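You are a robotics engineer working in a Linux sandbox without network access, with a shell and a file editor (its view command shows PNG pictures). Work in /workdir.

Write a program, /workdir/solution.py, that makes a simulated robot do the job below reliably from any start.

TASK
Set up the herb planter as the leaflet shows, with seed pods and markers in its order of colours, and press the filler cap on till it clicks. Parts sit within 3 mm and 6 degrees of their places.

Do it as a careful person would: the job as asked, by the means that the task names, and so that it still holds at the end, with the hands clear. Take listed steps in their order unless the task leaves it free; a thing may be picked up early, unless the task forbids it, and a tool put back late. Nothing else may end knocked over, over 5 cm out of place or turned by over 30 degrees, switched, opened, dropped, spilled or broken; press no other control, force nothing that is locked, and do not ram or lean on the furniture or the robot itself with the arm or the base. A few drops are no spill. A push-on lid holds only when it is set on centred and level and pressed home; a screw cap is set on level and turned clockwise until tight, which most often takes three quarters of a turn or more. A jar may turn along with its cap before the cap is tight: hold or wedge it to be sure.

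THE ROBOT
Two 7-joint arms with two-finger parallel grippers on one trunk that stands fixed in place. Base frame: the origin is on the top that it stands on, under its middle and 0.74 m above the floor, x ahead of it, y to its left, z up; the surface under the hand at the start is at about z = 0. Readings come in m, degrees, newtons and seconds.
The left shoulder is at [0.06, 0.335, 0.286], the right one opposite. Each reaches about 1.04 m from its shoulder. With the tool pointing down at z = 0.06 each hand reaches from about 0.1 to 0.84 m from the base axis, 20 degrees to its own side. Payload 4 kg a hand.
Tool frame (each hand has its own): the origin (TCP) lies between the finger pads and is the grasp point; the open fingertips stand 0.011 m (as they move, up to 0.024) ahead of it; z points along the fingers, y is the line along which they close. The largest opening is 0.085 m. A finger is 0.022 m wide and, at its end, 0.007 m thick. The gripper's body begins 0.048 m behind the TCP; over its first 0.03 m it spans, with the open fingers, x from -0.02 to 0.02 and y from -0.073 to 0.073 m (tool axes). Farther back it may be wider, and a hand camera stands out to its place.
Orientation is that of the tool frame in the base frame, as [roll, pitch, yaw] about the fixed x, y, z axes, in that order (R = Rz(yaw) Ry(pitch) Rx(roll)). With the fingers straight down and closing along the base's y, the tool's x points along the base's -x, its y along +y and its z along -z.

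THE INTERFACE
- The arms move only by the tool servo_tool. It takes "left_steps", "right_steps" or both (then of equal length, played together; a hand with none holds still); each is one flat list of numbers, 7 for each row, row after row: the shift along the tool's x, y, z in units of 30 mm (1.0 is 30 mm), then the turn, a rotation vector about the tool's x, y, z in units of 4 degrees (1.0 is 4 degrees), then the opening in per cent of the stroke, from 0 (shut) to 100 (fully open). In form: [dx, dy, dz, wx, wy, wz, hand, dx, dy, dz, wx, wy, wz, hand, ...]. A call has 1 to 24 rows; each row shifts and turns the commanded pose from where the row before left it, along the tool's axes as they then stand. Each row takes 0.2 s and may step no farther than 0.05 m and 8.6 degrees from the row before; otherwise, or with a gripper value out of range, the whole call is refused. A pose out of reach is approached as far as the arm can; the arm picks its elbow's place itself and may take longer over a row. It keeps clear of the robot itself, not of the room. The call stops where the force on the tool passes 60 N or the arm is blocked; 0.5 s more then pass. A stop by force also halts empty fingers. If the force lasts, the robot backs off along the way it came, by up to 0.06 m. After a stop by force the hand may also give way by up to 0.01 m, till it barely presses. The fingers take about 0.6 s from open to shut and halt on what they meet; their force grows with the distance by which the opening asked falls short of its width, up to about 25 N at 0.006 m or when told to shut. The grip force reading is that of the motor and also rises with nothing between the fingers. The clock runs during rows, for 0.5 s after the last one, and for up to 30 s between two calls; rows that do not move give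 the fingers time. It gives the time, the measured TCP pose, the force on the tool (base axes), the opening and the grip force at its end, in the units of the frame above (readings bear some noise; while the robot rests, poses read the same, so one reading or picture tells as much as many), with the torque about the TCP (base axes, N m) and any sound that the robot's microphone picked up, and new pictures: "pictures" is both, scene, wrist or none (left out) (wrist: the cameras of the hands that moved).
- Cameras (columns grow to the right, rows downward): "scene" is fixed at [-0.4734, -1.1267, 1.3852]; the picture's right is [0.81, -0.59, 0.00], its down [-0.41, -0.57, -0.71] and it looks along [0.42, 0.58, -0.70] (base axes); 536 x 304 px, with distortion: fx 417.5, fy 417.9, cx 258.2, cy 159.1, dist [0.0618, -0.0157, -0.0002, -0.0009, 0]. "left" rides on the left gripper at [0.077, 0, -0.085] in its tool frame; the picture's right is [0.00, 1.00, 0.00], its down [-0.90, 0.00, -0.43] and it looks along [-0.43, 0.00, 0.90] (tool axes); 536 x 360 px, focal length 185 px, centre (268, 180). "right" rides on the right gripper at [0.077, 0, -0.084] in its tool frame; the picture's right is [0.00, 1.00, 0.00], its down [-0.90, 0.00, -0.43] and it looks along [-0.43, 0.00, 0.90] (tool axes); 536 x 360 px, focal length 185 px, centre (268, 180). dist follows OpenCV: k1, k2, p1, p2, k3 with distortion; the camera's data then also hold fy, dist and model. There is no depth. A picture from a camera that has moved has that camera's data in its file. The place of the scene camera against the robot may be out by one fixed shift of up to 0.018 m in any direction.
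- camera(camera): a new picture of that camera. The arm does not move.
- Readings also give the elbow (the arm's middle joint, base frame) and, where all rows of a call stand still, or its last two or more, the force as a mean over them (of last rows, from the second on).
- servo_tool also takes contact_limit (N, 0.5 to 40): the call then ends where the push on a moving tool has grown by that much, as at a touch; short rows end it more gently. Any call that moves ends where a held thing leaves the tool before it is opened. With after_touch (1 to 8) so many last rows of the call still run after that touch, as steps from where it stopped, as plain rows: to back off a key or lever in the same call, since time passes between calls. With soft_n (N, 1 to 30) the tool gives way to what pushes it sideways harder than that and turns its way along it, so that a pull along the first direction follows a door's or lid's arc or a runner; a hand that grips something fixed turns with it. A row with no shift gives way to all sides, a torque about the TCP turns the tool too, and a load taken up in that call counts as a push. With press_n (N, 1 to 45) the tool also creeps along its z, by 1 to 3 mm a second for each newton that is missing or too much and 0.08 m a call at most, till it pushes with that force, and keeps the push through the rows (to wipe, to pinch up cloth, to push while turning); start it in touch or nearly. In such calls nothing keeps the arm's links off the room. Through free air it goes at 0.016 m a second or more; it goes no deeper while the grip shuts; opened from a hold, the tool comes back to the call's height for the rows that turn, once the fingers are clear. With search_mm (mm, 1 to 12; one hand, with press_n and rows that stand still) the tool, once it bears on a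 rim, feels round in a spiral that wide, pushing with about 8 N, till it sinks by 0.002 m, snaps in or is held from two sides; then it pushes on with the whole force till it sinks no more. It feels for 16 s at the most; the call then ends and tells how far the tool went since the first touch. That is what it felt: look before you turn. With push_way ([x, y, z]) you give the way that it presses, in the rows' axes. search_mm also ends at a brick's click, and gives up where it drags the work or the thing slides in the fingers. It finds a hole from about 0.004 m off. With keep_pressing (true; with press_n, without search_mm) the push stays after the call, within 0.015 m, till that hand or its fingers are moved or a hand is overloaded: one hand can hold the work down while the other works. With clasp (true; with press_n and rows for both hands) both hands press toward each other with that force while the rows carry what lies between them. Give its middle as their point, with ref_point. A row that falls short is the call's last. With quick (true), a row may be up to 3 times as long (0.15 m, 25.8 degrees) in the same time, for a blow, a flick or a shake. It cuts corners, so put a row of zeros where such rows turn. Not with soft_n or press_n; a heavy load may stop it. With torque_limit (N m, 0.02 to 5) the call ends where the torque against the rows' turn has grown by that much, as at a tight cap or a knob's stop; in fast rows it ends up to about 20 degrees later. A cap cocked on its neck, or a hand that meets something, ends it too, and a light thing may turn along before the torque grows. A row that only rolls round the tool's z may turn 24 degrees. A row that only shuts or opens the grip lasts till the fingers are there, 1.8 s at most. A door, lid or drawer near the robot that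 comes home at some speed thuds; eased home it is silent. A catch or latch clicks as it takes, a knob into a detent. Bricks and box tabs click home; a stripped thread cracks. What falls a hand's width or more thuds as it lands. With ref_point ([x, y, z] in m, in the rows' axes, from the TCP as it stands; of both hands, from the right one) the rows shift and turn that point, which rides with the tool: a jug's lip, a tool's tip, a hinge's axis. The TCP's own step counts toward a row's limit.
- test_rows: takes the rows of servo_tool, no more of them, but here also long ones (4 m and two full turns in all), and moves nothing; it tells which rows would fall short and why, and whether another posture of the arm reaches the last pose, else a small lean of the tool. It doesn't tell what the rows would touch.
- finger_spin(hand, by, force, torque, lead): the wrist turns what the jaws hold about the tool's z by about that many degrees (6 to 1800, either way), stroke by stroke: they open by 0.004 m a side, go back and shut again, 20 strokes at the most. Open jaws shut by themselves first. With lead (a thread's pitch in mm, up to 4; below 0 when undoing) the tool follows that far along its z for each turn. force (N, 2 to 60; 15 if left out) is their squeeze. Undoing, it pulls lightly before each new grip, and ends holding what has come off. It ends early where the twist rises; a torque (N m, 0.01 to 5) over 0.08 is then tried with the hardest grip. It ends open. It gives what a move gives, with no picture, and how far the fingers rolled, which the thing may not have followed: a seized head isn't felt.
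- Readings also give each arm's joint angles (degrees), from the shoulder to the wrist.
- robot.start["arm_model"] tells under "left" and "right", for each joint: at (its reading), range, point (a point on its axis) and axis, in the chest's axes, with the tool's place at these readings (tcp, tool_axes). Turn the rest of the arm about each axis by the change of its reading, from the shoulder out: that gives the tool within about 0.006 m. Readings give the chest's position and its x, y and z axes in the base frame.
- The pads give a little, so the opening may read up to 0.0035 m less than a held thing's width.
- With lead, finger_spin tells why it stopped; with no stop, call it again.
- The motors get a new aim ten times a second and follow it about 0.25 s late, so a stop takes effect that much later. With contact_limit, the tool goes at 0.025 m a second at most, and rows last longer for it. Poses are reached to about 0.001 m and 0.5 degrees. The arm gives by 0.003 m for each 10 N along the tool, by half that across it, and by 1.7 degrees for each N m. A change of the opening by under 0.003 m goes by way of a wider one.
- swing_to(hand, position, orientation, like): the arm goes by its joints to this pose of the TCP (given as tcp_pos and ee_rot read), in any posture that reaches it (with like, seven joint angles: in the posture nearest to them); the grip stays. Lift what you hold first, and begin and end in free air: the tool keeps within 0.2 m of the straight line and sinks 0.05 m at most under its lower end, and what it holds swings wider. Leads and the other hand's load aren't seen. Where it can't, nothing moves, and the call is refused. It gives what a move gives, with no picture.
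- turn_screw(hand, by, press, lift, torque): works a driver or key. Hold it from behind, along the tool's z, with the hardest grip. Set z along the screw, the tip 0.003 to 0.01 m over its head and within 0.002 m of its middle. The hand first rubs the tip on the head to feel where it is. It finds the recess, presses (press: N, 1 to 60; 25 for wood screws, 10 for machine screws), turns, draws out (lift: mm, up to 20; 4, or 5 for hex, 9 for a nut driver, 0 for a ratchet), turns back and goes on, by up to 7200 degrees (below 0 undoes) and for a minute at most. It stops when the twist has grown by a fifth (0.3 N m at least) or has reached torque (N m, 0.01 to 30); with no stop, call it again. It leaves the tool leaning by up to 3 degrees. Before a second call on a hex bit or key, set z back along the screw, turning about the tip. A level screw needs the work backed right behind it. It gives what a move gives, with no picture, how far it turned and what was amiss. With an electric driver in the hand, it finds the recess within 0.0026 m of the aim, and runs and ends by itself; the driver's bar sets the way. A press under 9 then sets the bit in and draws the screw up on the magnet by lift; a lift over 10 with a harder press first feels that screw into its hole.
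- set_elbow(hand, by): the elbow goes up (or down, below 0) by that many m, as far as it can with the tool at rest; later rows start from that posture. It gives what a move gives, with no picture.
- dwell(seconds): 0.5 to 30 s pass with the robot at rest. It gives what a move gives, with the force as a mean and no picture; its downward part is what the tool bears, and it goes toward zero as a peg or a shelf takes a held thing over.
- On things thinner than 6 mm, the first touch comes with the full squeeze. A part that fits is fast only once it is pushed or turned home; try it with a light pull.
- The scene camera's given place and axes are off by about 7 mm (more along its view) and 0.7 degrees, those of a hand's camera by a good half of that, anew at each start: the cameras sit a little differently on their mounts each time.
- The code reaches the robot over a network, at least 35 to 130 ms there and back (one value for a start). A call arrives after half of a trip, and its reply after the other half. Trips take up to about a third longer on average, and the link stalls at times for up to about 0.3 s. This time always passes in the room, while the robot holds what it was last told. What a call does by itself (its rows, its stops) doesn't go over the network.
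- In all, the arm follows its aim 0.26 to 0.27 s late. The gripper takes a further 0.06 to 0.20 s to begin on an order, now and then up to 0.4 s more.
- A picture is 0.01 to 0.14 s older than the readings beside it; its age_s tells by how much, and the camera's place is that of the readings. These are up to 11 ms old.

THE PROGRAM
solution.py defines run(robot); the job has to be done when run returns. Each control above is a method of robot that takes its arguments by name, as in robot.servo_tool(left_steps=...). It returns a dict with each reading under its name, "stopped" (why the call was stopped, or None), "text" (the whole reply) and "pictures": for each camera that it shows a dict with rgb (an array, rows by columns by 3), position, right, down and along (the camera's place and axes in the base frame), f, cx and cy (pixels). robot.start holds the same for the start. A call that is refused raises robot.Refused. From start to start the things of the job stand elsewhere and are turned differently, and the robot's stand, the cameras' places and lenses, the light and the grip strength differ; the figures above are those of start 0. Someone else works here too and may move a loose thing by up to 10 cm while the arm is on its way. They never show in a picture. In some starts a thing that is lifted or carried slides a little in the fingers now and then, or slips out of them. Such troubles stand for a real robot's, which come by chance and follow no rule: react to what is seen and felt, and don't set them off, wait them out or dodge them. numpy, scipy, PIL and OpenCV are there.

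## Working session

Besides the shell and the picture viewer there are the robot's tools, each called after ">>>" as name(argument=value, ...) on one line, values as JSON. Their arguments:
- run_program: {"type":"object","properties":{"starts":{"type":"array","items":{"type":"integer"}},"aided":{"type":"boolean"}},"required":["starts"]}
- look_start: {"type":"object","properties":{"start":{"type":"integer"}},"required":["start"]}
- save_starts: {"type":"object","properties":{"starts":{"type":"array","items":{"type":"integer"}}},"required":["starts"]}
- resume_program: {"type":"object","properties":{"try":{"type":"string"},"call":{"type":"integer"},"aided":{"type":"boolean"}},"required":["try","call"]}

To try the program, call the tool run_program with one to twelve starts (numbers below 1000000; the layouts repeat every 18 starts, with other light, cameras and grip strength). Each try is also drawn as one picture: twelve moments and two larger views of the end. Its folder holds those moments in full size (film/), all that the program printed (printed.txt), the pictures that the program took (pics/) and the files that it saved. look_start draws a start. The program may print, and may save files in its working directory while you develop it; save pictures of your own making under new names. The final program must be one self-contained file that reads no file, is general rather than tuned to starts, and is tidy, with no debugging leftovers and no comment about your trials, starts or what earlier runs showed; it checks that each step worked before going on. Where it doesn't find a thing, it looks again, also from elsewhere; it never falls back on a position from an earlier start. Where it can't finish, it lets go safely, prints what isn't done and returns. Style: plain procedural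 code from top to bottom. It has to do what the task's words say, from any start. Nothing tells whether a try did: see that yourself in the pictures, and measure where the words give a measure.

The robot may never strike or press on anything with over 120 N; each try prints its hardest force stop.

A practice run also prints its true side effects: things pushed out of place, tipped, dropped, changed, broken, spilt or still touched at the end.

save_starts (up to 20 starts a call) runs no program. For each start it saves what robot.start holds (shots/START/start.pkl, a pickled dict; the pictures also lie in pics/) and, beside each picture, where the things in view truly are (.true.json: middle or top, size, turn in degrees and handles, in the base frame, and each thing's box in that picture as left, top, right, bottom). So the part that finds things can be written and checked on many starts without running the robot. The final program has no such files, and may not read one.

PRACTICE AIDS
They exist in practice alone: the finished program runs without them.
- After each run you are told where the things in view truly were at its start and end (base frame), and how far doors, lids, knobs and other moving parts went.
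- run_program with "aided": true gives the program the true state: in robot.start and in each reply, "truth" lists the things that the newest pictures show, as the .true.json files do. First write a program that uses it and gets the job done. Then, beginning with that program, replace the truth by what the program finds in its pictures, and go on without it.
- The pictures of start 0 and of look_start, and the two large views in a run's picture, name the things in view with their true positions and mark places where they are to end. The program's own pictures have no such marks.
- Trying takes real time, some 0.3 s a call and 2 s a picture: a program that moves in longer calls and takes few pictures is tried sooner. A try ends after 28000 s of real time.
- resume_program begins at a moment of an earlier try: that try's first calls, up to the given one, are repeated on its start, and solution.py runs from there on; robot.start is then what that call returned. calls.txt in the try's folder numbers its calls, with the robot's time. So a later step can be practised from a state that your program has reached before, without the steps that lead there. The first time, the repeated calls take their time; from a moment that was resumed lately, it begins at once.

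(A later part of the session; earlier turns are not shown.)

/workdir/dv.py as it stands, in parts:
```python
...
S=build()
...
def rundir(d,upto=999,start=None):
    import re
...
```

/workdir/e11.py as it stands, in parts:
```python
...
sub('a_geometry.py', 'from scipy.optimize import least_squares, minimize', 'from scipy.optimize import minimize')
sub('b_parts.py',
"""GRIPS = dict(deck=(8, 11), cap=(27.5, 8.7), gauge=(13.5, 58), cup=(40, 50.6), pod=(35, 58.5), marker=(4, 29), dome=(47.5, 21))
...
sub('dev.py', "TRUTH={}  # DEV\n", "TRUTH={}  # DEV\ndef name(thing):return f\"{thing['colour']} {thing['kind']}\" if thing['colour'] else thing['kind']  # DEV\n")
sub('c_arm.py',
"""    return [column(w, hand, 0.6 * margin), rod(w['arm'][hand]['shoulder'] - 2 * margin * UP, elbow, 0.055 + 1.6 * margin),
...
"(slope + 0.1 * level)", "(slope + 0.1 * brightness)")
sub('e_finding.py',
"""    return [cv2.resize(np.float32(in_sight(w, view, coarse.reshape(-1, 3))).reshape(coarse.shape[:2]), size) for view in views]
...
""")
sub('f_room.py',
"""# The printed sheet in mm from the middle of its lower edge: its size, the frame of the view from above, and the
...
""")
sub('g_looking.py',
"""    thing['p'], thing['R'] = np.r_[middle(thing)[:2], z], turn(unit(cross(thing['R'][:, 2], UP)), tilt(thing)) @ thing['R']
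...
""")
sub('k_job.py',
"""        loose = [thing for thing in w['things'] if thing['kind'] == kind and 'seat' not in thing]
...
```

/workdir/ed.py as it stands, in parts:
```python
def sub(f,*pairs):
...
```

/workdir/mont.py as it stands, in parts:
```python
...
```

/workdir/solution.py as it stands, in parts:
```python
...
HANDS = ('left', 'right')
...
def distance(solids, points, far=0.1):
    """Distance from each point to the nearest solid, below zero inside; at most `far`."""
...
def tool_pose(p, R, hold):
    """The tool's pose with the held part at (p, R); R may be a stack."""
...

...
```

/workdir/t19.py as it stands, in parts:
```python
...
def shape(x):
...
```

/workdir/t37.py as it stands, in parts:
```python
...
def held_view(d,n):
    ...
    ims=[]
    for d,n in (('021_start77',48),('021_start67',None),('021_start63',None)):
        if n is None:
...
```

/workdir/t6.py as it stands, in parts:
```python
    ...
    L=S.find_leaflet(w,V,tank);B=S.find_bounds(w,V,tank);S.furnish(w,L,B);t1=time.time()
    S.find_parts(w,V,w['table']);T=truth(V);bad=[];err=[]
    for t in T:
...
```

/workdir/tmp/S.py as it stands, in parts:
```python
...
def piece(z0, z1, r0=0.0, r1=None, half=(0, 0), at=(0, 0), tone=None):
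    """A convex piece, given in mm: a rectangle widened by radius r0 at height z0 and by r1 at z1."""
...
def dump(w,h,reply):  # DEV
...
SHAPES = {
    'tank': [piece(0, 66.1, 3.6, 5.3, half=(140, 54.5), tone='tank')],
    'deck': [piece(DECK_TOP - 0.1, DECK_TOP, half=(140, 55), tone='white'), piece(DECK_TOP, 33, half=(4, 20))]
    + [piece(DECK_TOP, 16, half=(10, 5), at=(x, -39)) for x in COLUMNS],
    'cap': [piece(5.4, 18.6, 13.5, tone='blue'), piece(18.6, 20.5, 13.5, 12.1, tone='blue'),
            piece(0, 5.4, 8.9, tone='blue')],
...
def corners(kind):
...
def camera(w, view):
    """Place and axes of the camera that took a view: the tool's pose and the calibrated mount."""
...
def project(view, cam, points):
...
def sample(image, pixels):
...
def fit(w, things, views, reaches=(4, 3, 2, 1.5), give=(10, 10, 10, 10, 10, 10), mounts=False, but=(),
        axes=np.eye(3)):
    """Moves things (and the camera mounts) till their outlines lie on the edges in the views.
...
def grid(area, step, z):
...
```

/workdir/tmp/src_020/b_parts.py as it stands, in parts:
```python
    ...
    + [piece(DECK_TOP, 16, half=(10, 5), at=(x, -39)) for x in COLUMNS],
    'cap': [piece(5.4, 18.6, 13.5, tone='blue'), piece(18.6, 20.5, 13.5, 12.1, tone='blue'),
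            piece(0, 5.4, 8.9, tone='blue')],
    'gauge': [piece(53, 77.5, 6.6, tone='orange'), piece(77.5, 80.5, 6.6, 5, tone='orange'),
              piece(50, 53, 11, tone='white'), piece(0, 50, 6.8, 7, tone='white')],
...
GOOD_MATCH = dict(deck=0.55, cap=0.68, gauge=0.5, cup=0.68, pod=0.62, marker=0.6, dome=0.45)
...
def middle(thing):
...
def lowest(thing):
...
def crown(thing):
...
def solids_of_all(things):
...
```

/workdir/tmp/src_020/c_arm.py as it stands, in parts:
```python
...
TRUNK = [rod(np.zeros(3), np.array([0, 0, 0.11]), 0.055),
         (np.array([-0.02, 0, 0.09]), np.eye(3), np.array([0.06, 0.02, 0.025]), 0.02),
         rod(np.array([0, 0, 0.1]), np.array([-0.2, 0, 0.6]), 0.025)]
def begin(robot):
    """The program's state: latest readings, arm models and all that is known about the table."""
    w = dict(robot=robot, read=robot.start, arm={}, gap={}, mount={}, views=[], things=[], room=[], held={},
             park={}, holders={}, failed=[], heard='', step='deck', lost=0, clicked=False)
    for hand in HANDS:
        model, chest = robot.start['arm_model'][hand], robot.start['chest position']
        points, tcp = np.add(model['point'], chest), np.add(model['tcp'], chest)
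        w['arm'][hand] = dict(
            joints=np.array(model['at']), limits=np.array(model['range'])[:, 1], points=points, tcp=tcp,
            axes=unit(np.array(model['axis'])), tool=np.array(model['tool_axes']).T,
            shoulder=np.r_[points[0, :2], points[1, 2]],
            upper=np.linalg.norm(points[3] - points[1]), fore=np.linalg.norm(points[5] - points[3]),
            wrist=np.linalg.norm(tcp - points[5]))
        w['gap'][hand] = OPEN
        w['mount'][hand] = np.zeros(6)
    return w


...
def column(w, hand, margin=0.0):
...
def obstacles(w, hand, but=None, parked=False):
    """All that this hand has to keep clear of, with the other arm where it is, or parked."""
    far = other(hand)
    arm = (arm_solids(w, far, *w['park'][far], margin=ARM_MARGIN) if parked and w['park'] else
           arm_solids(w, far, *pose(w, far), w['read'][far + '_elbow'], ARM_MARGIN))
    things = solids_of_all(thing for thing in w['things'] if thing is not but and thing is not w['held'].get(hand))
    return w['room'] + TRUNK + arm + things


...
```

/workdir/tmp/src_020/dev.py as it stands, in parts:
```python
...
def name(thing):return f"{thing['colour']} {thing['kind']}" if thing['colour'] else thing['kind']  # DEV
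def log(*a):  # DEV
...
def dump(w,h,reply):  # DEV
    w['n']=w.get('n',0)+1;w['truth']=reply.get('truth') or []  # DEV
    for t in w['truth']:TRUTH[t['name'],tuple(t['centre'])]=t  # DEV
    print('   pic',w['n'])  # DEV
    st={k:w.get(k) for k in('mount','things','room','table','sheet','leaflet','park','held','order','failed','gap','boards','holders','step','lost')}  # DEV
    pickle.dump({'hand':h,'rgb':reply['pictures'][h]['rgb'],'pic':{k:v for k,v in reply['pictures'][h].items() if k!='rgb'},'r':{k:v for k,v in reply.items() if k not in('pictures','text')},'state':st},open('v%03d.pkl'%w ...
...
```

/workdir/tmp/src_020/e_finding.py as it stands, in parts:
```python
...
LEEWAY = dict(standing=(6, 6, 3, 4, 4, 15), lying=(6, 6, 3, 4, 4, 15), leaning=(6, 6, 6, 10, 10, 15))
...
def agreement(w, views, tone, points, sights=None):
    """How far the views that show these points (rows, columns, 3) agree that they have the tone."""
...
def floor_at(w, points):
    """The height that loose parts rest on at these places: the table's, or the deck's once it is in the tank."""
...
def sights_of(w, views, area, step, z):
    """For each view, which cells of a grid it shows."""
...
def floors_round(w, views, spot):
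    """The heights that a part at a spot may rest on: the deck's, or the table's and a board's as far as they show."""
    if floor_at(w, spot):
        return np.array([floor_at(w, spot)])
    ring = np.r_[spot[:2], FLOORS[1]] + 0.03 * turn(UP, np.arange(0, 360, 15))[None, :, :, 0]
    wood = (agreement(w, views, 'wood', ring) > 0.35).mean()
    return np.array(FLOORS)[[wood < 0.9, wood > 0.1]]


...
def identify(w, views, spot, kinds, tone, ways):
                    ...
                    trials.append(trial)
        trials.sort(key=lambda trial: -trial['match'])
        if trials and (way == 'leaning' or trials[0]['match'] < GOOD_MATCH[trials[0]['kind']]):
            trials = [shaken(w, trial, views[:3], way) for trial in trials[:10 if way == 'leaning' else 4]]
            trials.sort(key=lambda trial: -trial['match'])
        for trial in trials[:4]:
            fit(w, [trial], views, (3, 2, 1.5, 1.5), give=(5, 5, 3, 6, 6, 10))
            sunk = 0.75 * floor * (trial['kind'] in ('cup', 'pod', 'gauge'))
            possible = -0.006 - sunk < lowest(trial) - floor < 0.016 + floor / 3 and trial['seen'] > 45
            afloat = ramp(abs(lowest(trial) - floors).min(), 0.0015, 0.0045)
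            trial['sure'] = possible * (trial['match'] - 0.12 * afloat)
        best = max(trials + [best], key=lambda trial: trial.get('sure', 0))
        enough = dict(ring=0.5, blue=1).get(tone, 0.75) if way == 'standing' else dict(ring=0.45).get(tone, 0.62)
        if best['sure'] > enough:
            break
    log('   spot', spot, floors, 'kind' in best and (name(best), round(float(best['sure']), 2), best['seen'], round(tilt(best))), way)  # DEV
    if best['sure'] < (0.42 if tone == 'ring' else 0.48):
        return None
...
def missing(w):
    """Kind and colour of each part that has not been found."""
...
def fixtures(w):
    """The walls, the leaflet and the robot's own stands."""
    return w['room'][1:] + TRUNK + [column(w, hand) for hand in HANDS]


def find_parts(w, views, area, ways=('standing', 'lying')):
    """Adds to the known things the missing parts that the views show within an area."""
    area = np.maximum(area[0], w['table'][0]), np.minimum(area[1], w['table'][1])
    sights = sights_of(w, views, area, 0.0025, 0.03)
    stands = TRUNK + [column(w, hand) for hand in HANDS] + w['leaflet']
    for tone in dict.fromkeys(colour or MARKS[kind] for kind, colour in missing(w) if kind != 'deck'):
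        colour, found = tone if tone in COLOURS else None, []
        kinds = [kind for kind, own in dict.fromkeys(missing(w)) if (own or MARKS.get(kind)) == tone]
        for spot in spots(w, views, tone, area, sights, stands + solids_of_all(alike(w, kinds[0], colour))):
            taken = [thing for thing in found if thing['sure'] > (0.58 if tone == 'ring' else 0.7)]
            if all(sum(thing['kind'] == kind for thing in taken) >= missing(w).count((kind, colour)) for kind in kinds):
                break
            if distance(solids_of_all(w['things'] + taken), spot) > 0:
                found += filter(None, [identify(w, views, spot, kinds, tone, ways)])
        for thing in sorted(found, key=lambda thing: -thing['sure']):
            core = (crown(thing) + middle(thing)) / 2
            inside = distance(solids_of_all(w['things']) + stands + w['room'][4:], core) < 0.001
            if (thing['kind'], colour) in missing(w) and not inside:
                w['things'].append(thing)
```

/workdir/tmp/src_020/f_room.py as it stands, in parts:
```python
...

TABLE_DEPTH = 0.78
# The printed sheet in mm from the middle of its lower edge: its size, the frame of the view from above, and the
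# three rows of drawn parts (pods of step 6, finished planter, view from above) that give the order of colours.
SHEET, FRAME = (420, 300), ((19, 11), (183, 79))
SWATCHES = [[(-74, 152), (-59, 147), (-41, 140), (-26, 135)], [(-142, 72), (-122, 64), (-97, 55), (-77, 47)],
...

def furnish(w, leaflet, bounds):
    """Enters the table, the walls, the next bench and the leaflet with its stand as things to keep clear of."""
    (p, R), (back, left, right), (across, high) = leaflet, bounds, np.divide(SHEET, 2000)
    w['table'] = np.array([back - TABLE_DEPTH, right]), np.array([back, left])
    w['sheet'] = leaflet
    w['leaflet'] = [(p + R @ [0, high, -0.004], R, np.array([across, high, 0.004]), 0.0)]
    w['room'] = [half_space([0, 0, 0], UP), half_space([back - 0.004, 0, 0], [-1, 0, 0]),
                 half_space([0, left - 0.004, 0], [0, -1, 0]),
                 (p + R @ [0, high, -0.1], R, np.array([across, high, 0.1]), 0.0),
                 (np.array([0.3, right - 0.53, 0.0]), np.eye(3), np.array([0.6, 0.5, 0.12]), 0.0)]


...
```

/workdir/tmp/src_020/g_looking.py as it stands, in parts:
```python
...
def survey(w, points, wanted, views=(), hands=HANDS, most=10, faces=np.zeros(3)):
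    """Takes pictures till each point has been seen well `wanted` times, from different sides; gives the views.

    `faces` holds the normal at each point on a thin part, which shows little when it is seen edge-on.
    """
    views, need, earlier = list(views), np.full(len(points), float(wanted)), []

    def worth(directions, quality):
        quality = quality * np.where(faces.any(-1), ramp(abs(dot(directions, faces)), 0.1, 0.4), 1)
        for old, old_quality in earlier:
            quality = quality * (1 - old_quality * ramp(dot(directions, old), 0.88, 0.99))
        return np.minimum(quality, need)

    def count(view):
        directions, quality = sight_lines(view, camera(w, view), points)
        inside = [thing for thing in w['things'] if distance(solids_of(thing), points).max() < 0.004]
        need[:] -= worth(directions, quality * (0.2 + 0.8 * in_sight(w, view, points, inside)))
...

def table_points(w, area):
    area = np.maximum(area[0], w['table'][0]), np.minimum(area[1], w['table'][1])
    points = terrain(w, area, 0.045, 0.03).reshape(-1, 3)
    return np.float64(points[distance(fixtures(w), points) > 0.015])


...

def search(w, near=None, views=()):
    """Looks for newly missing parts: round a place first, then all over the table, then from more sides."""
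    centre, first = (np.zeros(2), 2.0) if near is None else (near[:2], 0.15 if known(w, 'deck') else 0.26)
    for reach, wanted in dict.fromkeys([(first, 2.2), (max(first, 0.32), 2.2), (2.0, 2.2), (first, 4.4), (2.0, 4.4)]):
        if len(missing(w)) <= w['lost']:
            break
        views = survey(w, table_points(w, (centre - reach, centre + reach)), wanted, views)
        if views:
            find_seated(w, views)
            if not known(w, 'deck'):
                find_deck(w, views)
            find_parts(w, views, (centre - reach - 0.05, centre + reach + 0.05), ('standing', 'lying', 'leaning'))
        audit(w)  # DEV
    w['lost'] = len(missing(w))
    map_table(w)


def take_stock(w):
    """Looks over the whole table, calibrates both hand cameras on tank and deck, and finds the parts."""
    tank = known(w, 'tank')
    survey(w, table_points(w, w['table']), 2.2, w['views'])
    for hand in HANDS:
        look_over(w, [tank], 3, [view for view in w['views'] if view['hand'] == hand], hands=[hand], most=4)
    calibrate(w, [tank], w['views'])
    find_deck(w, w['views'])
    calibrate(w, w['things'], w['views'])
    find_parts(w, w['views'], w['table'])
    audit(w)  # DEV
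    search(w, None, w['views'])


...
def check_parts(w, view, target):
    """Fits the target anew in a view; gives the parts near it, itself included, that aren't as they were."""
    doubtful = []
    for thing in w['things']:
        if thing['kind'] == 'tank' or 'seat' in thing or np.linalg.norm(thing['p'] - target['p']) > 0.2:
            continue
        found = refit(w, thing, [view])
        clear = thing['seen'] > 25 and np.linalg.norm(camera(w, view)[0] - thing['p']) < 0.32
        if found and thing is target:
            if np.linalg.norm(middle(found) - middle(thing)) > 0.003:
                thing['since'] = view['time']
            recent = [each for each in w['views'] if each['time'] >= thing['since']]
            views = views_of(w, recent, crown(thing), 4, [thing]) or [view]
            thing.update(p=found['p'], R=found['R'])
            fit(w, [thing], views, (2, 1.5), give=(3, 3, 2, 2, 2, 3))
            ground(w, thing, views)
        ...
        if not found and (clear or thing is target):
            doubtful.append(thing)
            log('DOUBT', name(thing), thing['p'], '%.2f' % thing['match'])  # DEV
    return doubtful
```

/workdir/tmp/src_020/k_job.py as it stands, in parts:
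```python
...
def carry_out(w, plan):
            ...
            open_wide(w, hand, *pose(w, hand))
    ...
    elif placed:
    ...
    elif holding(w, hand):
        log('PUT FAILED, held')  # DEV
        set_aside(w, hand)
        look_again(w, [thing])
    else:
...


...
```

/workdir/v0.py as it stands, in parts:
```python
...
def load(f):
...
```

View /workdir/tmp/a.png

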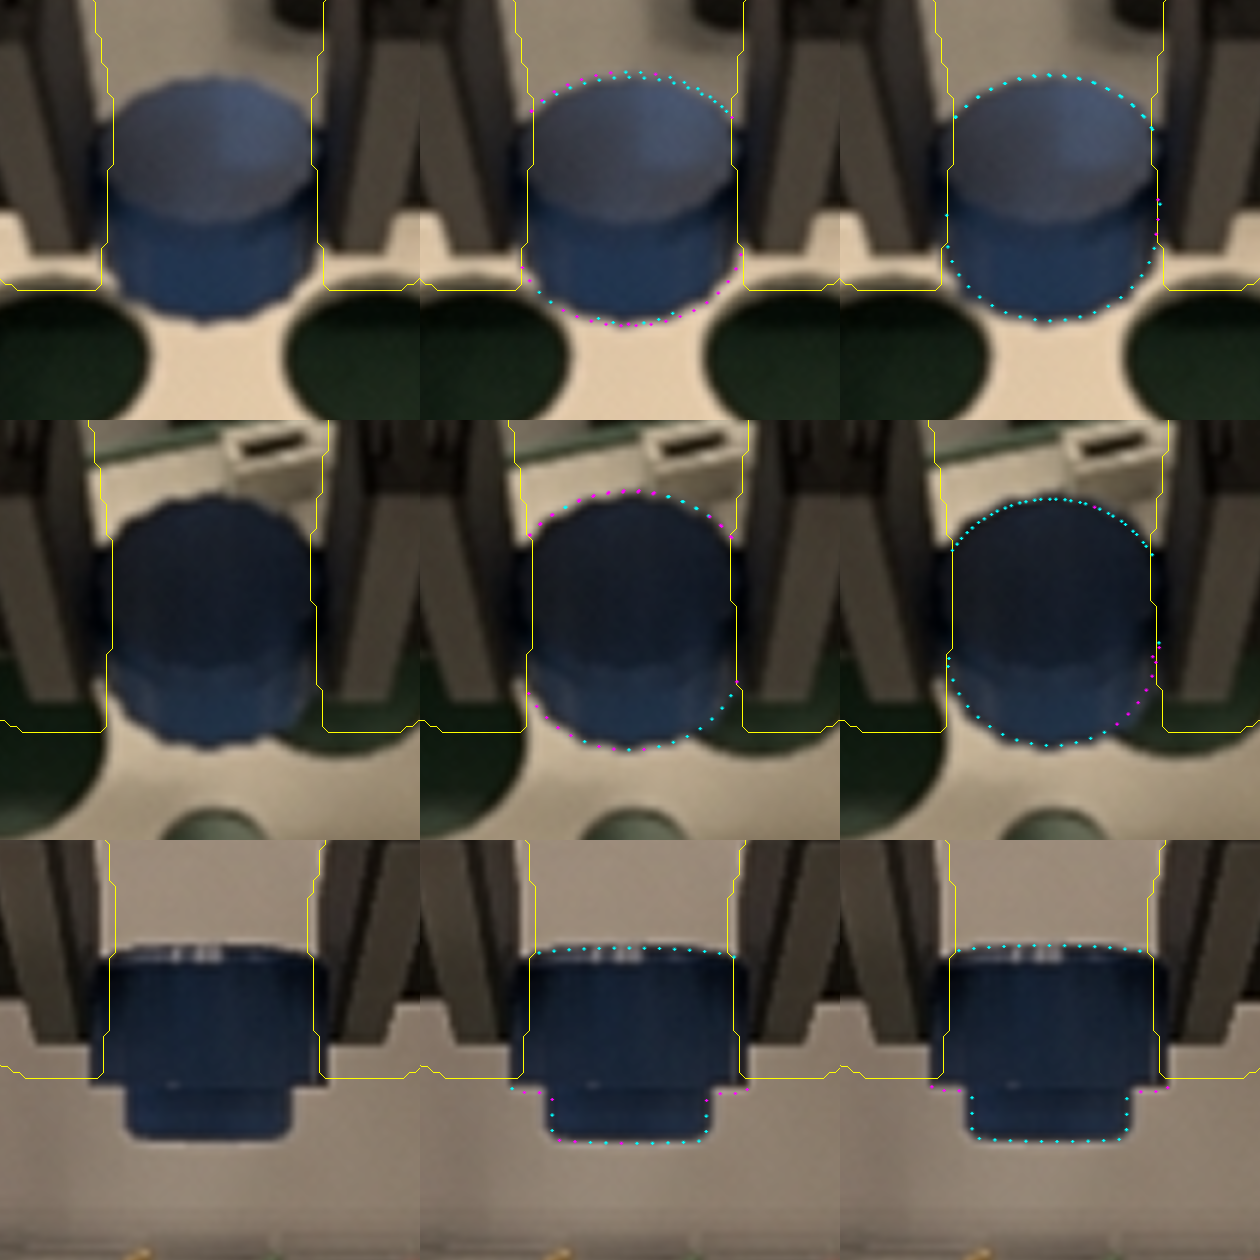

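```bash
cd /workdir && cat > t38.py <<'EOF'
import glob,re,numpy as np,collections
R=collections.defaultdict(list);acc=[]
for f in sorted(glob.glob('runs/0[12][156789]_start*/printed.txt')):
    L=open(f,errors='ignore').read().split('\n');pic=0
    for i,l in enumerate(L):
        if l.startswith('   pic '):pic=int(l.split()[1])
        m=re.match(r'  hold (?:\w+ )?(\w+) match (\S+) (\d+) shift \[(.*?)\] \[(.*?)\] slid (\S+) free (\S+) \[(.*?)\] (\S+)',l)
        if m:
            k=m[1];sl,fr=float(m[6]),float(m[7]);R[k].append((sl,fr,f,pic))
            if abs(float(m[2])-fr)<1e-9 and fr>sl:
                acc.append((k,f.split('/')[1],pic,sl,fr,m[3],m[4],m[9],re.sub(r' +',' ',L[i+1][:150]) if 'AUDIT' in L[i+1] else ''))
for k,v in R.items():
    s=np.array([x[0] for x in v]);print(k,len(s),np.round(np.percentile(s,[2,10,50,90]),2),'<0.5:',(s<0.5).sum())
for a in sorted(acc):print(*a)
import pickle;pickle.dump({k:[(x[2].split('/')[1],x[3],x[0]) for x in v] for k,v in R.items()},open('tmp/holds.pkl','wb'))
EOF
python t38.py | sed 's/  */ /g' | cut -c1-220
```

```text
deck 46 [0.48 0.66 0.8 0.86] <0.5: 2
cap 48 [0.48 0.57 0.67 0.77] <0.5: 2
gauge 44 [0.37 0.39 0.52 0.76] <0.5: 15
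cup 206 [0.53 0.63 0.74 0.86] <0.5: 2
pod 241 [0.38 0.63 0.73 0.82] <0.5: 9
marker 188 [0.52 0.58 0.69 0.78] <0.5: 3
dome 182 [0.37 0.44 0.57 0.64] <0.5: 37
cap 016_start27 37 0.4 0.61 39 -3.8 -0. 4.3 7.1 
cap 021_start77 48 0.49 0.8 56 -7.2 0. 6.9 11.5 
cup 018_start41 193 0.59 0.77 65 -6.9 -0.1 0.2 6.7 AUDIT cup [2.8 2.3 0.3] tilt 0/7; cup [2.8 2.3 1.4] tilt 0/7; cup [ 0.3 -0.1 -0.1] tilt 7/7 
cup 018_start41 194 0.66 0.83 73 -6.1 0.1 -1.6 14.0 AUDIT cup [ 0.1 -0.4 -0.1] tilt 0/2; cup [3.3 0.4 2.2] tilt 6/2; cup [-2.2 -1.1 0.5] tilt 8/2 
cup 018_start41 205 0.72 0.75 66 -0.6 0.1 1. 0.3 AUDIT cup [ 0. 0.3 -0.2] tilt 0/0; cup [ 0. 0.3 -0.3] tilt 0/0; cup [-0.4 -0.3 -1.2] tilt 0/0 
cup 018_start41 206 0.75 0.8 68 0.6 0.1 -0.9 0.0 AUDIT cup [ 0.4 -0.3 -1.4] tilt 0/0; cup [-0.4 -0.4 -0.5] tilt 0/0; cup [-0.3 -0.2 -0.5] tilt 0/0 
cup 018_start41 222 0.69 0.72 65 1.9 0.2 0.1 2.1 AUDIT cup [-0.9 0.9 -0.7] tilt 0/4; cup [-0.9 0.9 -1.2] tilt 0/4; cup [-0.4 0.1 -0.8] tilt 2/4 
cup 018_start41 223 0.66 0.78 64 -3.7 -0. -0.9 2.0 AUDIT cup [-1.3 -1.5 -0.7] tilt 0/4; cup [-0.6 -1.1 0.4] tilt 2/4; cup [-0.2 -0.4 0.2] tilt 4/4 
cup 018_start41 234 0.62 0.83 68 -5.3 -0. -0.5 5.4 AUDIT cup [ 1.3 -2. -0.7] tilt 0/6; cup [ 1.3 -2. 0.6] tilt 0/6; cup [-0.5 -0.2 -0.4] tilt 5/6 
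cup 018_start41 235 0.58 0.82 70 -7. 0.1 -1.3 13.6 AUDIT cup [ 0.2 0.6 -0.1] tilt 0/3; cup [-1. 2.6 1.5] tilt 6/3; cup [ 1.7 -1.8 0.3] tilt 8/3 
cup 019_start36 101 0.37 0.68 91 1.2 -0.5 -0.2 3.3 AUDIT cup [-0.1 -2.4 -0.2] tilt 78/76; cup [-0.1 -2.4 0.4] tilt 78/76; cup [-0.4 -1.7 0.2] tilt 78/76 
cup 019_start39 107 0.45 0.76 69 -6.8 -0.2 -11.7 15.2 AUDIT cup [ 0.3 -0.7 1. ] tilt 0/0; cup [ 0.5 -0.3 1.3] tilt 0/0; cup [ 3.2 4.2 -0.1] tilt 15/0 
deck 017_start31 32 0.43 0.88 278 -1.4 0.1 1. 0.4 AUDIT deck [1. 0.2 1.1] tilt 0/0; deck [1. 0.2 0.9] tilt 0/0; deck [-0.3 0.1 0.1] tilt 0/0 
deck 017_start32 34 0.49 0.92 275 -1.3 0.3 1.1 0.1 AUDIT deck [ 0.8 -0.1 2.6] tilt 0/0; deck [ 0.9 -0.1 2.2] tilt 0/0; deck [-0. -0.3 1.1] tilt 0/0 
dome 018_start33 246 0.61 0.64 189 0.7 0.1 -0.8 0.5 AUDIT dome [ 0.6 0.8 -1.7] tilt 0/0; dome [ 0.6 0.8 -1.8] tilt 0/0; dome [ 0.2 0.6 -1. ] tilt 0/0 
dome 018_start33 247 0.76 0.79 186 -0.1 0.1 0.1 0.6 AUDIT dome [ 0.2 0. -0.3] tilt 0/1; dome [ 0.3 0.5 -0.8] tilt 1/1; dome [ 0.1 0.2 -0.3] tilt 0/1 
dome 018_start33 255 0.62 0.66 185 0.8 0. -1.3 1.0 AUDIT dome [ 1. -0.4 -1.4] tilt 0/1; dome [ 1. -0.4 -1.1] tilt 0/1; dome [ 0.6 -0.4 -0.1] tilt 1/1 
dome 018_start33 256 0.59 0.62 186 -0.4 0. 0.9 1.0 AUDIT dome [-0.4 0.2 -0.7] tilt 0/1; dome [-0.1 -0. -1.9] tilt 1/1; dome [-0. 0. -1.6] tilt 0/1 
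dome 018_start33 264 0.43 0.56 194 -1.5 0.3 0.7 2.2 AUDIT dome [-0.3 0.4 -0.7] tilt 0/4; dome [-0.3 0.4 0.6] tilt 0/4; dome [ 0.4 0. -1.5] tilt 2/4 
dome 018_start33 265 0.55 0.66 193 0.5 -0. -0.5 1.7 AUDIT dome [ 0.5 0.8 -1.7] tilt 0/1; dome [0.1 0.2 0.1] tilt 2/1; dome [ 0.3 0.6 -1.2] tilt 0/1 
dome 018_start37 196 0.37 0.58 140 3.3 0. -4.3 3.0 AUDIT dome [ 0.4 -0.1 -1.1] tilt 90/90; dome [ 0.1 1.4 -2.7] tilt 90/90; dome [ 0.7 -0.8 3.2] tilt 93/90 
dome 018_start37 206 0.37 0.58 238 -3.3 -0. 3.9 3.3 AUDIT dome [-0.4 -0.4 3. ] tilt 0/3; dome [-0.5 -0.5 2.8] tilt 0/3; dome [ 0.1 0.1 -2.1] tilt 3/3 
dome 018_start41 850 0.27 0.64 187 5.4 0.2 3.8 3.2 AUDIT dome [ 2. -1.9 5.4] tilt 0/2; dome [ 3. -2.9 -2.9] tilt 0/2; dome [-0.3 0.9 0.7] tilt 3/2 
dome 021_start72 150 0.37 0.66 186 2.7 -0.3 0.7 0.3 AUDIT dome [ 0.7 -0.8 1.6] tilt 0/0; dome [ 1.1 -1.2 -1.6] tilt 0/0; dome [-1.3 0.8 0.4] tilt 0/0 
marker 016_start30 115 0.51 0.64 15 -5.5 -0. 9.8 0.1 AUDIT purple marker [-0.3 0.1 0.6] tilt 0/0; purple marker [-0.3 0.1 0.7] tilt 0/0; purple marker [-0.3 -5.4 -9.2] tilt 0/0 
pod 018_start41 658 0.35 0.56 84 -9.4 -0.2 2.4 10.6 AUDIT green pod [-3. -0.4 4.2] tilt 0/6; green pod [-3. -0.4 0.5] tilt 0/6; green pod [-2.5 2.7 1.3] tilt 11/6 
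pod 018_start41 659 0.38 0.54 92 7. -0.1 1.6 2.9 AUDIT green pod [5.1 0.2 0.2] tilt 0/15; green pod [ 2.4 2.3 -1. ] tilt 10/15; green pod [ 2.8 1.6 -0.4] tilt 7/15 
pod 018_start41 660 0.35 0.56 91 -1.4 -0. -0.2 4.6 AUDIT green pod [-1.1 2.7 0.7] tilt 7/5; green pod [-1.9 2.4 0.1] tilt 7/5; green pod [-0.9 3. 0.8] tilt 8/5 
pod 018_start41 661 0.36 0.57 92 2.3 -0. 1.2 2.3 AUDIT green pod [ 4.4 2.7 -0.6] tilt 7/17; green pod [ 3.2 3.3 -2.1] tilt 11/17; green pod [ 3.4 2.8 -1.5] tilt 9/17 
pod 018_start41 662 0.48 0.57 90 2.6 0.1 1. 0.3 AUDIT green pod [-6.7 2.9 -0.9] tilt 7/10; green pod [-7.1 2.6 -3.4] tilt 5/10; green pod [-6. 2. -1.9] tilt 5/10 
pod 019_start48 95 0.32 0.55 101 2.6 0.1 24.5 13.5 AUDIT purple pod [-2.3 -2.1 16.9] tilt 83/50; purple pod [0.2 0.1 6.1] tilt 83/50; purple pod [-0.2 -0.2 0.5] tilt 69/50 
```

```bash
cd /workdir && cat > t39.py <<'EOF'
from t37 import *
import os
S.log=lambda *a:None
H=pickle.load(open('tmp/holds.pkl','rb'))
cases=[]
for d,n,s in H['cap']:
    if not os.path.exists(f'runs/{d}/v{n:03d}.pkl'):continue
    try:w,v,h,t=held_view(d,n)
    except Exception as e:continue
    if 'first_hold' in t:cases.append((w,v,h,t))
print(len(cases))
def setshape(r,z0,z1,top,rt,rp,ch):
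    S.SHAPES['cap']=[S.piece(z0,z1,r,tone='blue'),S.piece(z1,top,r,rt,tone='blue'),S.piece(ch,z0,rp,tone='blue')];S.corners.cache_clear()
def score(x,show=False):
    setshape(*x);m=[]
    for w,v,h,t in cases:
        p,R=v['tool'];hold=t['first_hold'];tr=dict(t,p=p+R@hold[0],R=R@hold[1])
        S.fit(w,[tr],[v],(3,2,1.5),give=(0.3,0.2,3,0.01,0.01,0.01),but=[t],axes=R);m.append(tr['match'])
    if show:print(np.round(np.percentile(m,[0,10,50,90]),2))
    return np.mean(m)
x=np.array([13.5,5.4,18.6,20.5,12.1,8.9,0]);best=score(x,True);print(best)
for step in (0.4,0.2):
  for rep in range(2):
    for i in range(6):
        for s in(-1,1):
            y=x.copy();y[i]+=s*step;sc=score(y)
            if sc>best+0.001:x,best=y,sc;break
    print(x,best)
score(x,True)
EOF
OMP_NUM_THREADS=1 timeout 550 python t39.py; python - <<'EOF'
import json,glob
for f in glob.glob('/workdir/shots/*/pics/*.true.json')[:60]:
    d=json.load(open(f));L=d if isinstance(d,list) else d.get('things',[])
    c=[t for t in L if 'cap' in t['name'] or 'gauge' in t['name']]
    if c:print(c);break
EOF
```

```text
48
[0.35 0.58 0.7  0.79]
0.6899264765698354
[13.1  5.4 19.  20.1 11.7  8.9  0. ] 0.7364484783719041
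[13.1  5.4 19.  19.7 11.7  8.9  0. ] 0.738757744946858
[13.1  5.4 19.  19.7 11.7  9.1  0. ] 0.7399517392315733
[13.1  5.4 19.  19.7 11.7  9.1  0. ] 0.7399517392315733
[0.58 0.66 0.74 0.82]
[{'name': 'float gauge', 'centre': [0.399, 0.388, 0.049], 'size': [0.022, 0.022, 0.081], 'yaw': -46.0, 'tilt': 0, 'foot_top_z': [0.008, 0.089], 'box': [128, 159, 141, 169]}, {'name': 'filler cap', 'centre': [0.14, 0.15, 0.011], 'size': [0.028, 0.028, 0.021], 'yaw': -131.0, 'tilt': 0, 'foot_top_z': [0.0, 0.021], 'box': [238, 191, 247, 200]}]
```

```bash
cd /workdir && cat > t40.py <<'EOF'
from dv import *
ims=[]
for d,upto in (('021_start72',135),('021_start63',30),('021_start64',30),('021_start65',30),('021_start67',30),('021_start68',30),('021_start69',30),('021_start71',30)):
    w=rundir(d,upto);V=w['views'] if upto<100 else [v for v in w['views'] if v['time']>995];lo,hi=w['table']
    area=(np.array([lo[0]-0.05,lo[1]-0.45]),np.array([hi[0]+0.05,lo[1]+0.15]));cells=S.grid(area,0.002,0)
    tot=np.zeros(cells.shape,np.float32);wt=np.zeros(cells.shape[:2],np.float32)
    for v in V:
        cam=S.camera(w,v);px=S.project(v,cam,cells);r=cam[0]-cells;k=S.sample(v['free'],px)*(r[...,2]/np.linalg.norm(r,axis=-1))**6
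        tot+=S.sample(v['rgb'],px)*k[...,None];wt+=k
    im=np.uint8(tot/(wt[...,None]+1e-9))[::-1,::-1,::-1].copy();cv2.putText(im,d[4:]+' %.2f'%lo[1],(3,14),0,0.5,(0,0,255),1);ims.append(im[:435,:298])
cv2.imwrite('tmp/a.png',np.vstack([np.hstack(ims[:4]),np.hstack(ims[4:])]))
EOF
OMP_NUM_THREADS=1 python t40.py
```

```text
(no output)
```

View /workdir/tmp/a.png

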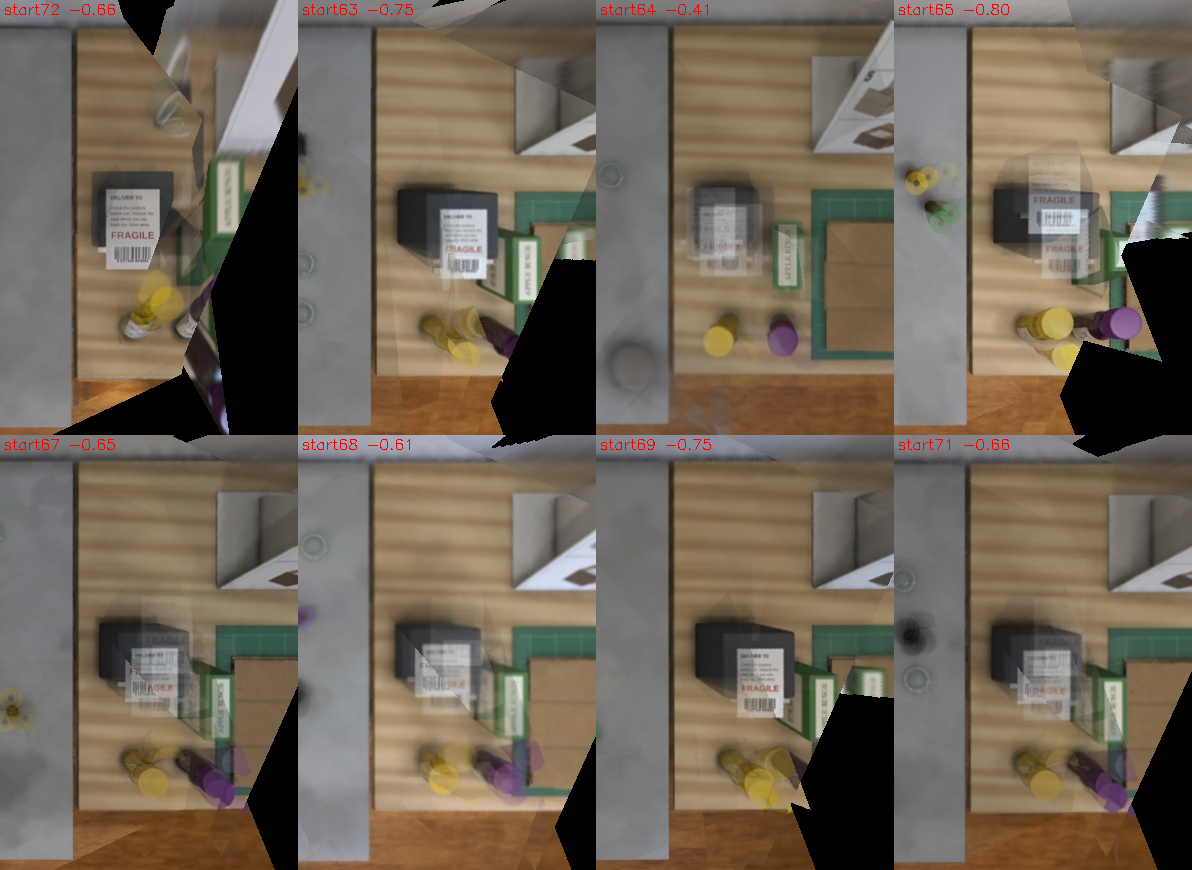

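```bash
cd /workdir && cat > e12.py <<'EOF'
from ed import sub,swap
sub('b_parts.py',
"""    'cap': [piece(5.4, 18.6, 13.5, tone='blue'), piece(18.6, 20.5, 13.5, 12.1, tone='blue'),
            piece(0, 5.4, 8.9, tone='blue')],
""",
"""    'cap': [piece(5.4, 19, 13.1, tone='blue'), piece(19, 20.1, 13.1, 11.7, tone='blue'), piece(0, 5.4, 9, tone='blue')],
""")
sub('e_finding.py',
"""    if floor_at(w, spot):
        return np.array([floor_at(w, spot)])
""",
"""    if floor_at(w, spot) or spot[1] < w['table'][0][1]:
        return np.array([floor_at(w, spot)])
""",
"""            possible = -0.006 - sunk < lowest(trial) - floor < 0.016 + floor / 3 and trial['seen'] > 45
""",
"""            shown = trial['seen'] > (120 if tone == 'ring' else 45)
            possible = shown and -0.006 - sunk < lowest(trial) - floor < 0.016 + floor / 3
""",
'''def find_parts(w, views, area, ways=('standing', 'lying')):
    """Adds to the known things the missing parts that the views show within an area."""
    area = np.maximum(area[0], w['table'][0]), np.minimum(area[1], w['table'][1])
    sights = sights_of(w, views, area, 0.0025, 0.03)
    stands = TRUNK + [column(w, hand) for hand in HANDS] + w['leaflet']
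''',
'''def find_parts(w, views, area, ways=tuple(LEEWAY)):
    """Adds to the known things the missing parts that the views show within an area."""
    sights = sights_of(w, views, area, 0.0025, 0.03)
    stands = TRUNK + [column(w, hand) for hand in HANDS] + w['room'][3:]
''',
"""            core = (crown(thing) + middle(thing)) / 2
            inside = distance(solids_of_all(w['things']) + stands + w['room'][4:], core) < 0.001
""",
"""            inside = distance(solids_of_all(w['things']) + stands, (crown(thing) + middle(thing)) / 2) < 0.001
""",
'''    """The walls, the leaflet and the robot's own stands."""
    return w['room'][1:] + TRUNK''',
'''    """The walls, the leaflet, the next bench and the robot's own stands."""
    return w['room'][1:] + w['bench'] + TRUNK''')
sub('c_arm.py',
"views=[], things=[], room=[], held={},\n             park={},",
"views=[], things=[], room=[], bench=[], held={},\n             park={},",
"return w['room'] + TRUNK + arm + things", "return w['room'] + w['bench'] + TRUNK + arm + things")
sub('dev.py', "'mount','things','room',", "'mount','things','room','bench','clicked',")
sub('f_room.py',
"TABLE_DEPTH = 0.78\n",
"""TABLE_DEPTH = 0.78
# So much of the next bench is searched for a part that has rolled away; farther out stands that bench's own leaflet.
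BENCH_STRIP = 0.26
""",
"""                 (np.array([0.3, right - 0.53, 0.0]), np.eye(3), np.array([0.6, 0.5, 0.12]), 0.0)]
""",
'''                 block((back - 0.28, back), right - BENCH_STRIP, 0.28)]
    w['bench'] = [block((back - 1.2, back), right - 0.03, 0.12)]


def map_bench(w, views, area):
    """Keeps clear of the next bench only where it isn't bare wood, or a part, from the table's edge on."""
    cells = grid(area, 0.005, 0)
    covered = agreement(w, views, 'wood', cells, sights_of(w, views, area, 0.005, 0)) < 0.4
    covered &= (distance(solids_of_all(w['things']), cells) > 0.03) & (cells[..., 1] < w['table'][0][1] - 0.04)
    ends = np.where(ndimage.binary_opening(covered), cells[..., 1], area[0][1]) + 0.01
    w['bench'] = [block(cells[rows[[0, -1]], 0, 0] + (-0.01, 0.01), ends[rows].max(), 0.12)
                  for rows in np.array_split(np.arange(len(cells)), 20)]
''',
'''def furnish(w, leaflet, bounds):
''',
'''def block(xs, y, height):
    """A solid on the next bench: between two values of x, and from y on to the right."""
    return np.array([np.mean(xs), y - 0.5, 0]), np.eye(3), np.array([np.ptp(xs) / 2, 0.5, height]), 0.0


def furnish(w, leaflet, bounds):
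''')
sub('g_looking.py',
"""    views, need, earlier = list(views), np.full(len(points), float(wanted)), []
""",
"""    views, need, earlier = list(views), np.full(len(points), float(wanted)), []
    if not len(points):
        return views
""",
"""def table_points(w, area):
    area = np.maximum(area[0], w['table'][0]), np.minimum(area[1], w['table'][1])
    points""",
"""def table_round(w, centre, reach):
    centre = np.clip(centre, *w['table'])
    return np.maximum(centre - reach, w['table'][0]), np.minimum(centre + reach, w['table'][1])


def table_points(w, area):
    points""",
'''def search(w, near=None, views=()):
    """Looks for newly missing parts: round a place first, then all over the table, then from more sides."""
''',
'''def search_bench(w):
    """Looks for missing parts on the near end of the next bench."""
    (front, edge), (back, _) = w['table']
    area = np.array([front, edge - BENCH_STRIP]), np.array([back, edge + 0.03])
    views, count = survey(w, np.float64(grid(area, 0.04, 0.03)).reshape(-1, 3), 3, hands=['right']), len(w['things'])
    if views:
        find_parts(w, views, area, ('standing', 'lying'))
    w['things'][count:] = [thing for thing in w['things'][count:] if thing['match'] > GOOD_MATCH[thing['kind']]]
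    log('BENCH', len(views), [(name(t), middle(t), t['match']) for t in w['things'][count:]])  # DEV
    if w['things'][count:]:
        map_bench(w, views, area)


def search(w, near=None, views=()):
    """Looks for newly missing parts: round a place, all over the table, from more sides, and on the next bench."""
''',
"views = survey(w, table_points(w, (centre - reach, centre + reach)), wanted, views)",
"views = survey(w, table_points(w, table_round(w, centre, reach)), wanted, views)",
"find_parts(w, views, (centre - reach - 0.05, centre + reach + 0.05), ('standing', 'lying', 'leaning'))",
"find_parts(w, views, table_round(w, centre, reach + 0.05))",
"""    w['lost'] = len(missing(w))
""",
"""    if len(missing(w)) > w['lost']:
        search_bench(w)
    w['lost'] = len(missing(w))
""",
"    find_parts(w, w['views'], w['table'])\n", "    find_parts(w, w['views'], w['table'], ('standing', 'lying'))\n",
'''    """Fits the target anew in a view; gives the parts near it, itself included, that aren't as they were."""
    doubtful = []
''',
'''    """Fits the target anew in a view; gives the parts near it, itself included, that aren't as they were.

    A neighbour that was doubted from this very place before, and was found unmoved, isn't doubted again.
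    """
    doubtful, eye = [], camera(w, view)[0]
''',
"""        clear = thing['seen'] > 25 and np.linalg.norm(camera(w, view)[0] - thing['p']) < 0.32
""",
"""        misleading = any(np.linalg.norm(eye - place) < 0.03 for place in thing.setdefault('doubted_from', []))
        clear = thing['seen'] > 25 and np.linalg.norm(eye - thing['p']) < 0.32 and not misleading
""",
"""            doubtful.append(thing)
""",
"""            doubtful.append(thing)
            thing['doubted_from'].append(eye)
""")
sub('k_job.py',
"""        log('PUT FAILED, held')  # DEV
""",
"""        log('PUT FAILED, held')  # DEV
        w['failed'].append((hand, *tool_pose(*thing['origin'], thing['first_hold'])))
""")
EOF
python e12.py && sed -i "s/S.find_parts(w,V,w\['table'\]);/S.find_parts(w,V,w['table'],('standing','lying'));/; s/^quiet=.*/quiet=True/" t6.py && python build.py final && awk 'length>120 {print FNR": "length": "$0}' solution.py; python chk.py | grep -v ' x$'; (OMP_NUM_THREADS=1 timeout 550 python t6.py 0 1 2 3 4 5 6 7 8 > tmp/r1.txt 2>&1 &  OMP_NUM_THREADS=1 timeout 550 python t6.py 9 10 11 12 13 14 15 16 17 > tmp/r2.txt 2>&1; wait); cut -c1-260 tmp/r1.txt tmp/r2.txt
```

```text
2075 lines
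unused {'run'}
0 t 1 9 [ 0.376  0.632 -0.632] med 0.6 missing [] low [('yellow marker', 0.65)] []
1 t 1 12 [ 0.377  0.632 -0.632] med 0.7 missing [] low [('gauge', 0.69), ('dome', 0.58), ('dome', 0.54), ('dome', 0.54)] [('dome', [0.329, -0.624, 0.024], 10, [-0.3, 1.1, 3.2], 7)]
2 t 1 15 [ 0.377  0.632 -0.632] med 0.8 missing [] low [('yellow marker', 0.69), ('gauge', 0.68), ('dome', 0.57), ('dome', 0.54)] [('dome', [0.36, -0.615, 0.025], 13, [-0.9, 0.8, 2.6], 10), ('cap', [0.14, -0.159, 0.011], 0, [-0.7, -1.0, -1.5], 9)]
3 t 1 11 [ 0.378  0.632 -0.632] med 0.7 missing [] low [('yellow marker', 0.6), ('dome', 0.67), ('dome', 0.65), ('dome', 0.63)] []
4 t 1 12 [ 0.377  0.632 -0.632] med 0.9 missing [] low [('yellow marker', 0.66), ('dome', 0.61), ('dome', 0.6), ('dome', 0.53)] [('green marker', [0.301, 0.192, 0.03], 0, [-1.7, -1.3, 0.8], 5)]
5 t 1 13 [ 0.378  0.632 -0.636] med 0.7 missing [] low [('green pod', 0.69), ('yellow marker', 0.67), ('gauge', 0.65), ('dome', 0.68), ('dome', 0.62)] []
6 t 1 14 [ 0.373  0.632 -0.632] med 0.5 missing [] low [('yellow marker', 0.68), ('dome', 0.69), ('dome', 0.63), ('dome', 0.56)] []
7 t 1 16 [ 0.374  0.632 -0.632] med 0.7 missing [] low [('yellow pod', 0.69), ('yellow marker', 0.61), ('gauge', 0.69), ('dome', 0.61), ('dome', 0.6), ('dome', 0.58)] []
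8 t 1 15 [ 0.377  0.632 -0.632] med 0.8 missing [] low [('yellow marker', 0.67), ('dome', 0.57), ('dome', 0.49)] [('dome', [0.653, -0.603, 0.02], 0, [-1.1, 0.8, 3.5], 1)]
9 t 1 12 [ 0.378  0.632 -0.632] med 0.5 missing [] low [('yellow marker', 0.69), ('dome', 0.64), ('dome', 0.62), ('dome', 0.61), ('dome', 0.6)] []
10 t 1 14 [ 0.377  0.632 -0.636] med 0.8 missing [('marker', 'yellow')] low [('green marker', 0.66), ('yellow pod', 0.63), ('red marker', 0.69), ('gauge', 0.62), ('cup', 0.63), ('dome', 0.68), ('dome', 0.66), ('dome', 0.63), ('dome', 0.6)] [('yellow marker', [
11 t 1 13 [ 0.378  0.632 -0.632] med 0.6 missing [] low [('yellow marker', 0.67), ('gauge', 0.68), ('dome', 0.58), ('dome', 0.55)] [('dome', [0.609, -0.56, 0.02], 0, [-1.5, 0.5, 3.2], 3)]
12 t 1 12 [ 0.378  0.632 -0.636] med 0.8 missing [] low [('yellow marker', 0.65), ('dome', 0.66), ('dome', 0.63), ('dome', 0.6)] []
13 t 1 12 [ 0.376  0.632 -0.636] med 1.0 missing [] low [('yellow marker', 0.63), ('gauge', 0.56), ('dome', 0.65), ('dome', 0.63)] [('cup', [0.273, -0.221, 0.038], 0, [0.4, -0.1, -2.8], 1)]
14 t 1 13 [ 0.378  0.632 -0.636] med 0.8 missing [] low [('gauge', 0.66), ('dome', 0.68), ('dome', 0.68), ('dome', 0.61), ('dome', 0.51)] []
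15 t 1 9 [ 0.375  0.632 -0.636] med 0.5 missing [] low [('dome', 0.65), ('dome', 0.62), ('dome', 0.61)] [('dome', [0.157, -0.364, 0.026], 17, [0.1, 0.0, 3.3], 15), ('dome', [0.388, -0.574, 0.024], 10, [-0.4, 0.1, 2.5], 9), ('yellow marker', [0.193, 0.247, 0.03
Traceback (most recent call last):
  File "/workdir/t6.py", line 5, in <module>
    w=loadcal(k);tank=w['things'][0];V=w['views'];t0=time.time()
  File "/workdir/dv.py", line 48, in loadcal
    w=world(k);w['mount'],w['things']=pickle.load(open(f'/workdir/tmp/cal{k}.pkl','rb'))
                                                  ~~~~^^^^^^^^^^^^^^^^^^^^^^^^^^^^^^^^^
FileNotFoundError: [Errno 2] No such file or directory: '/workdir/tmp/cal16.pkl'
```

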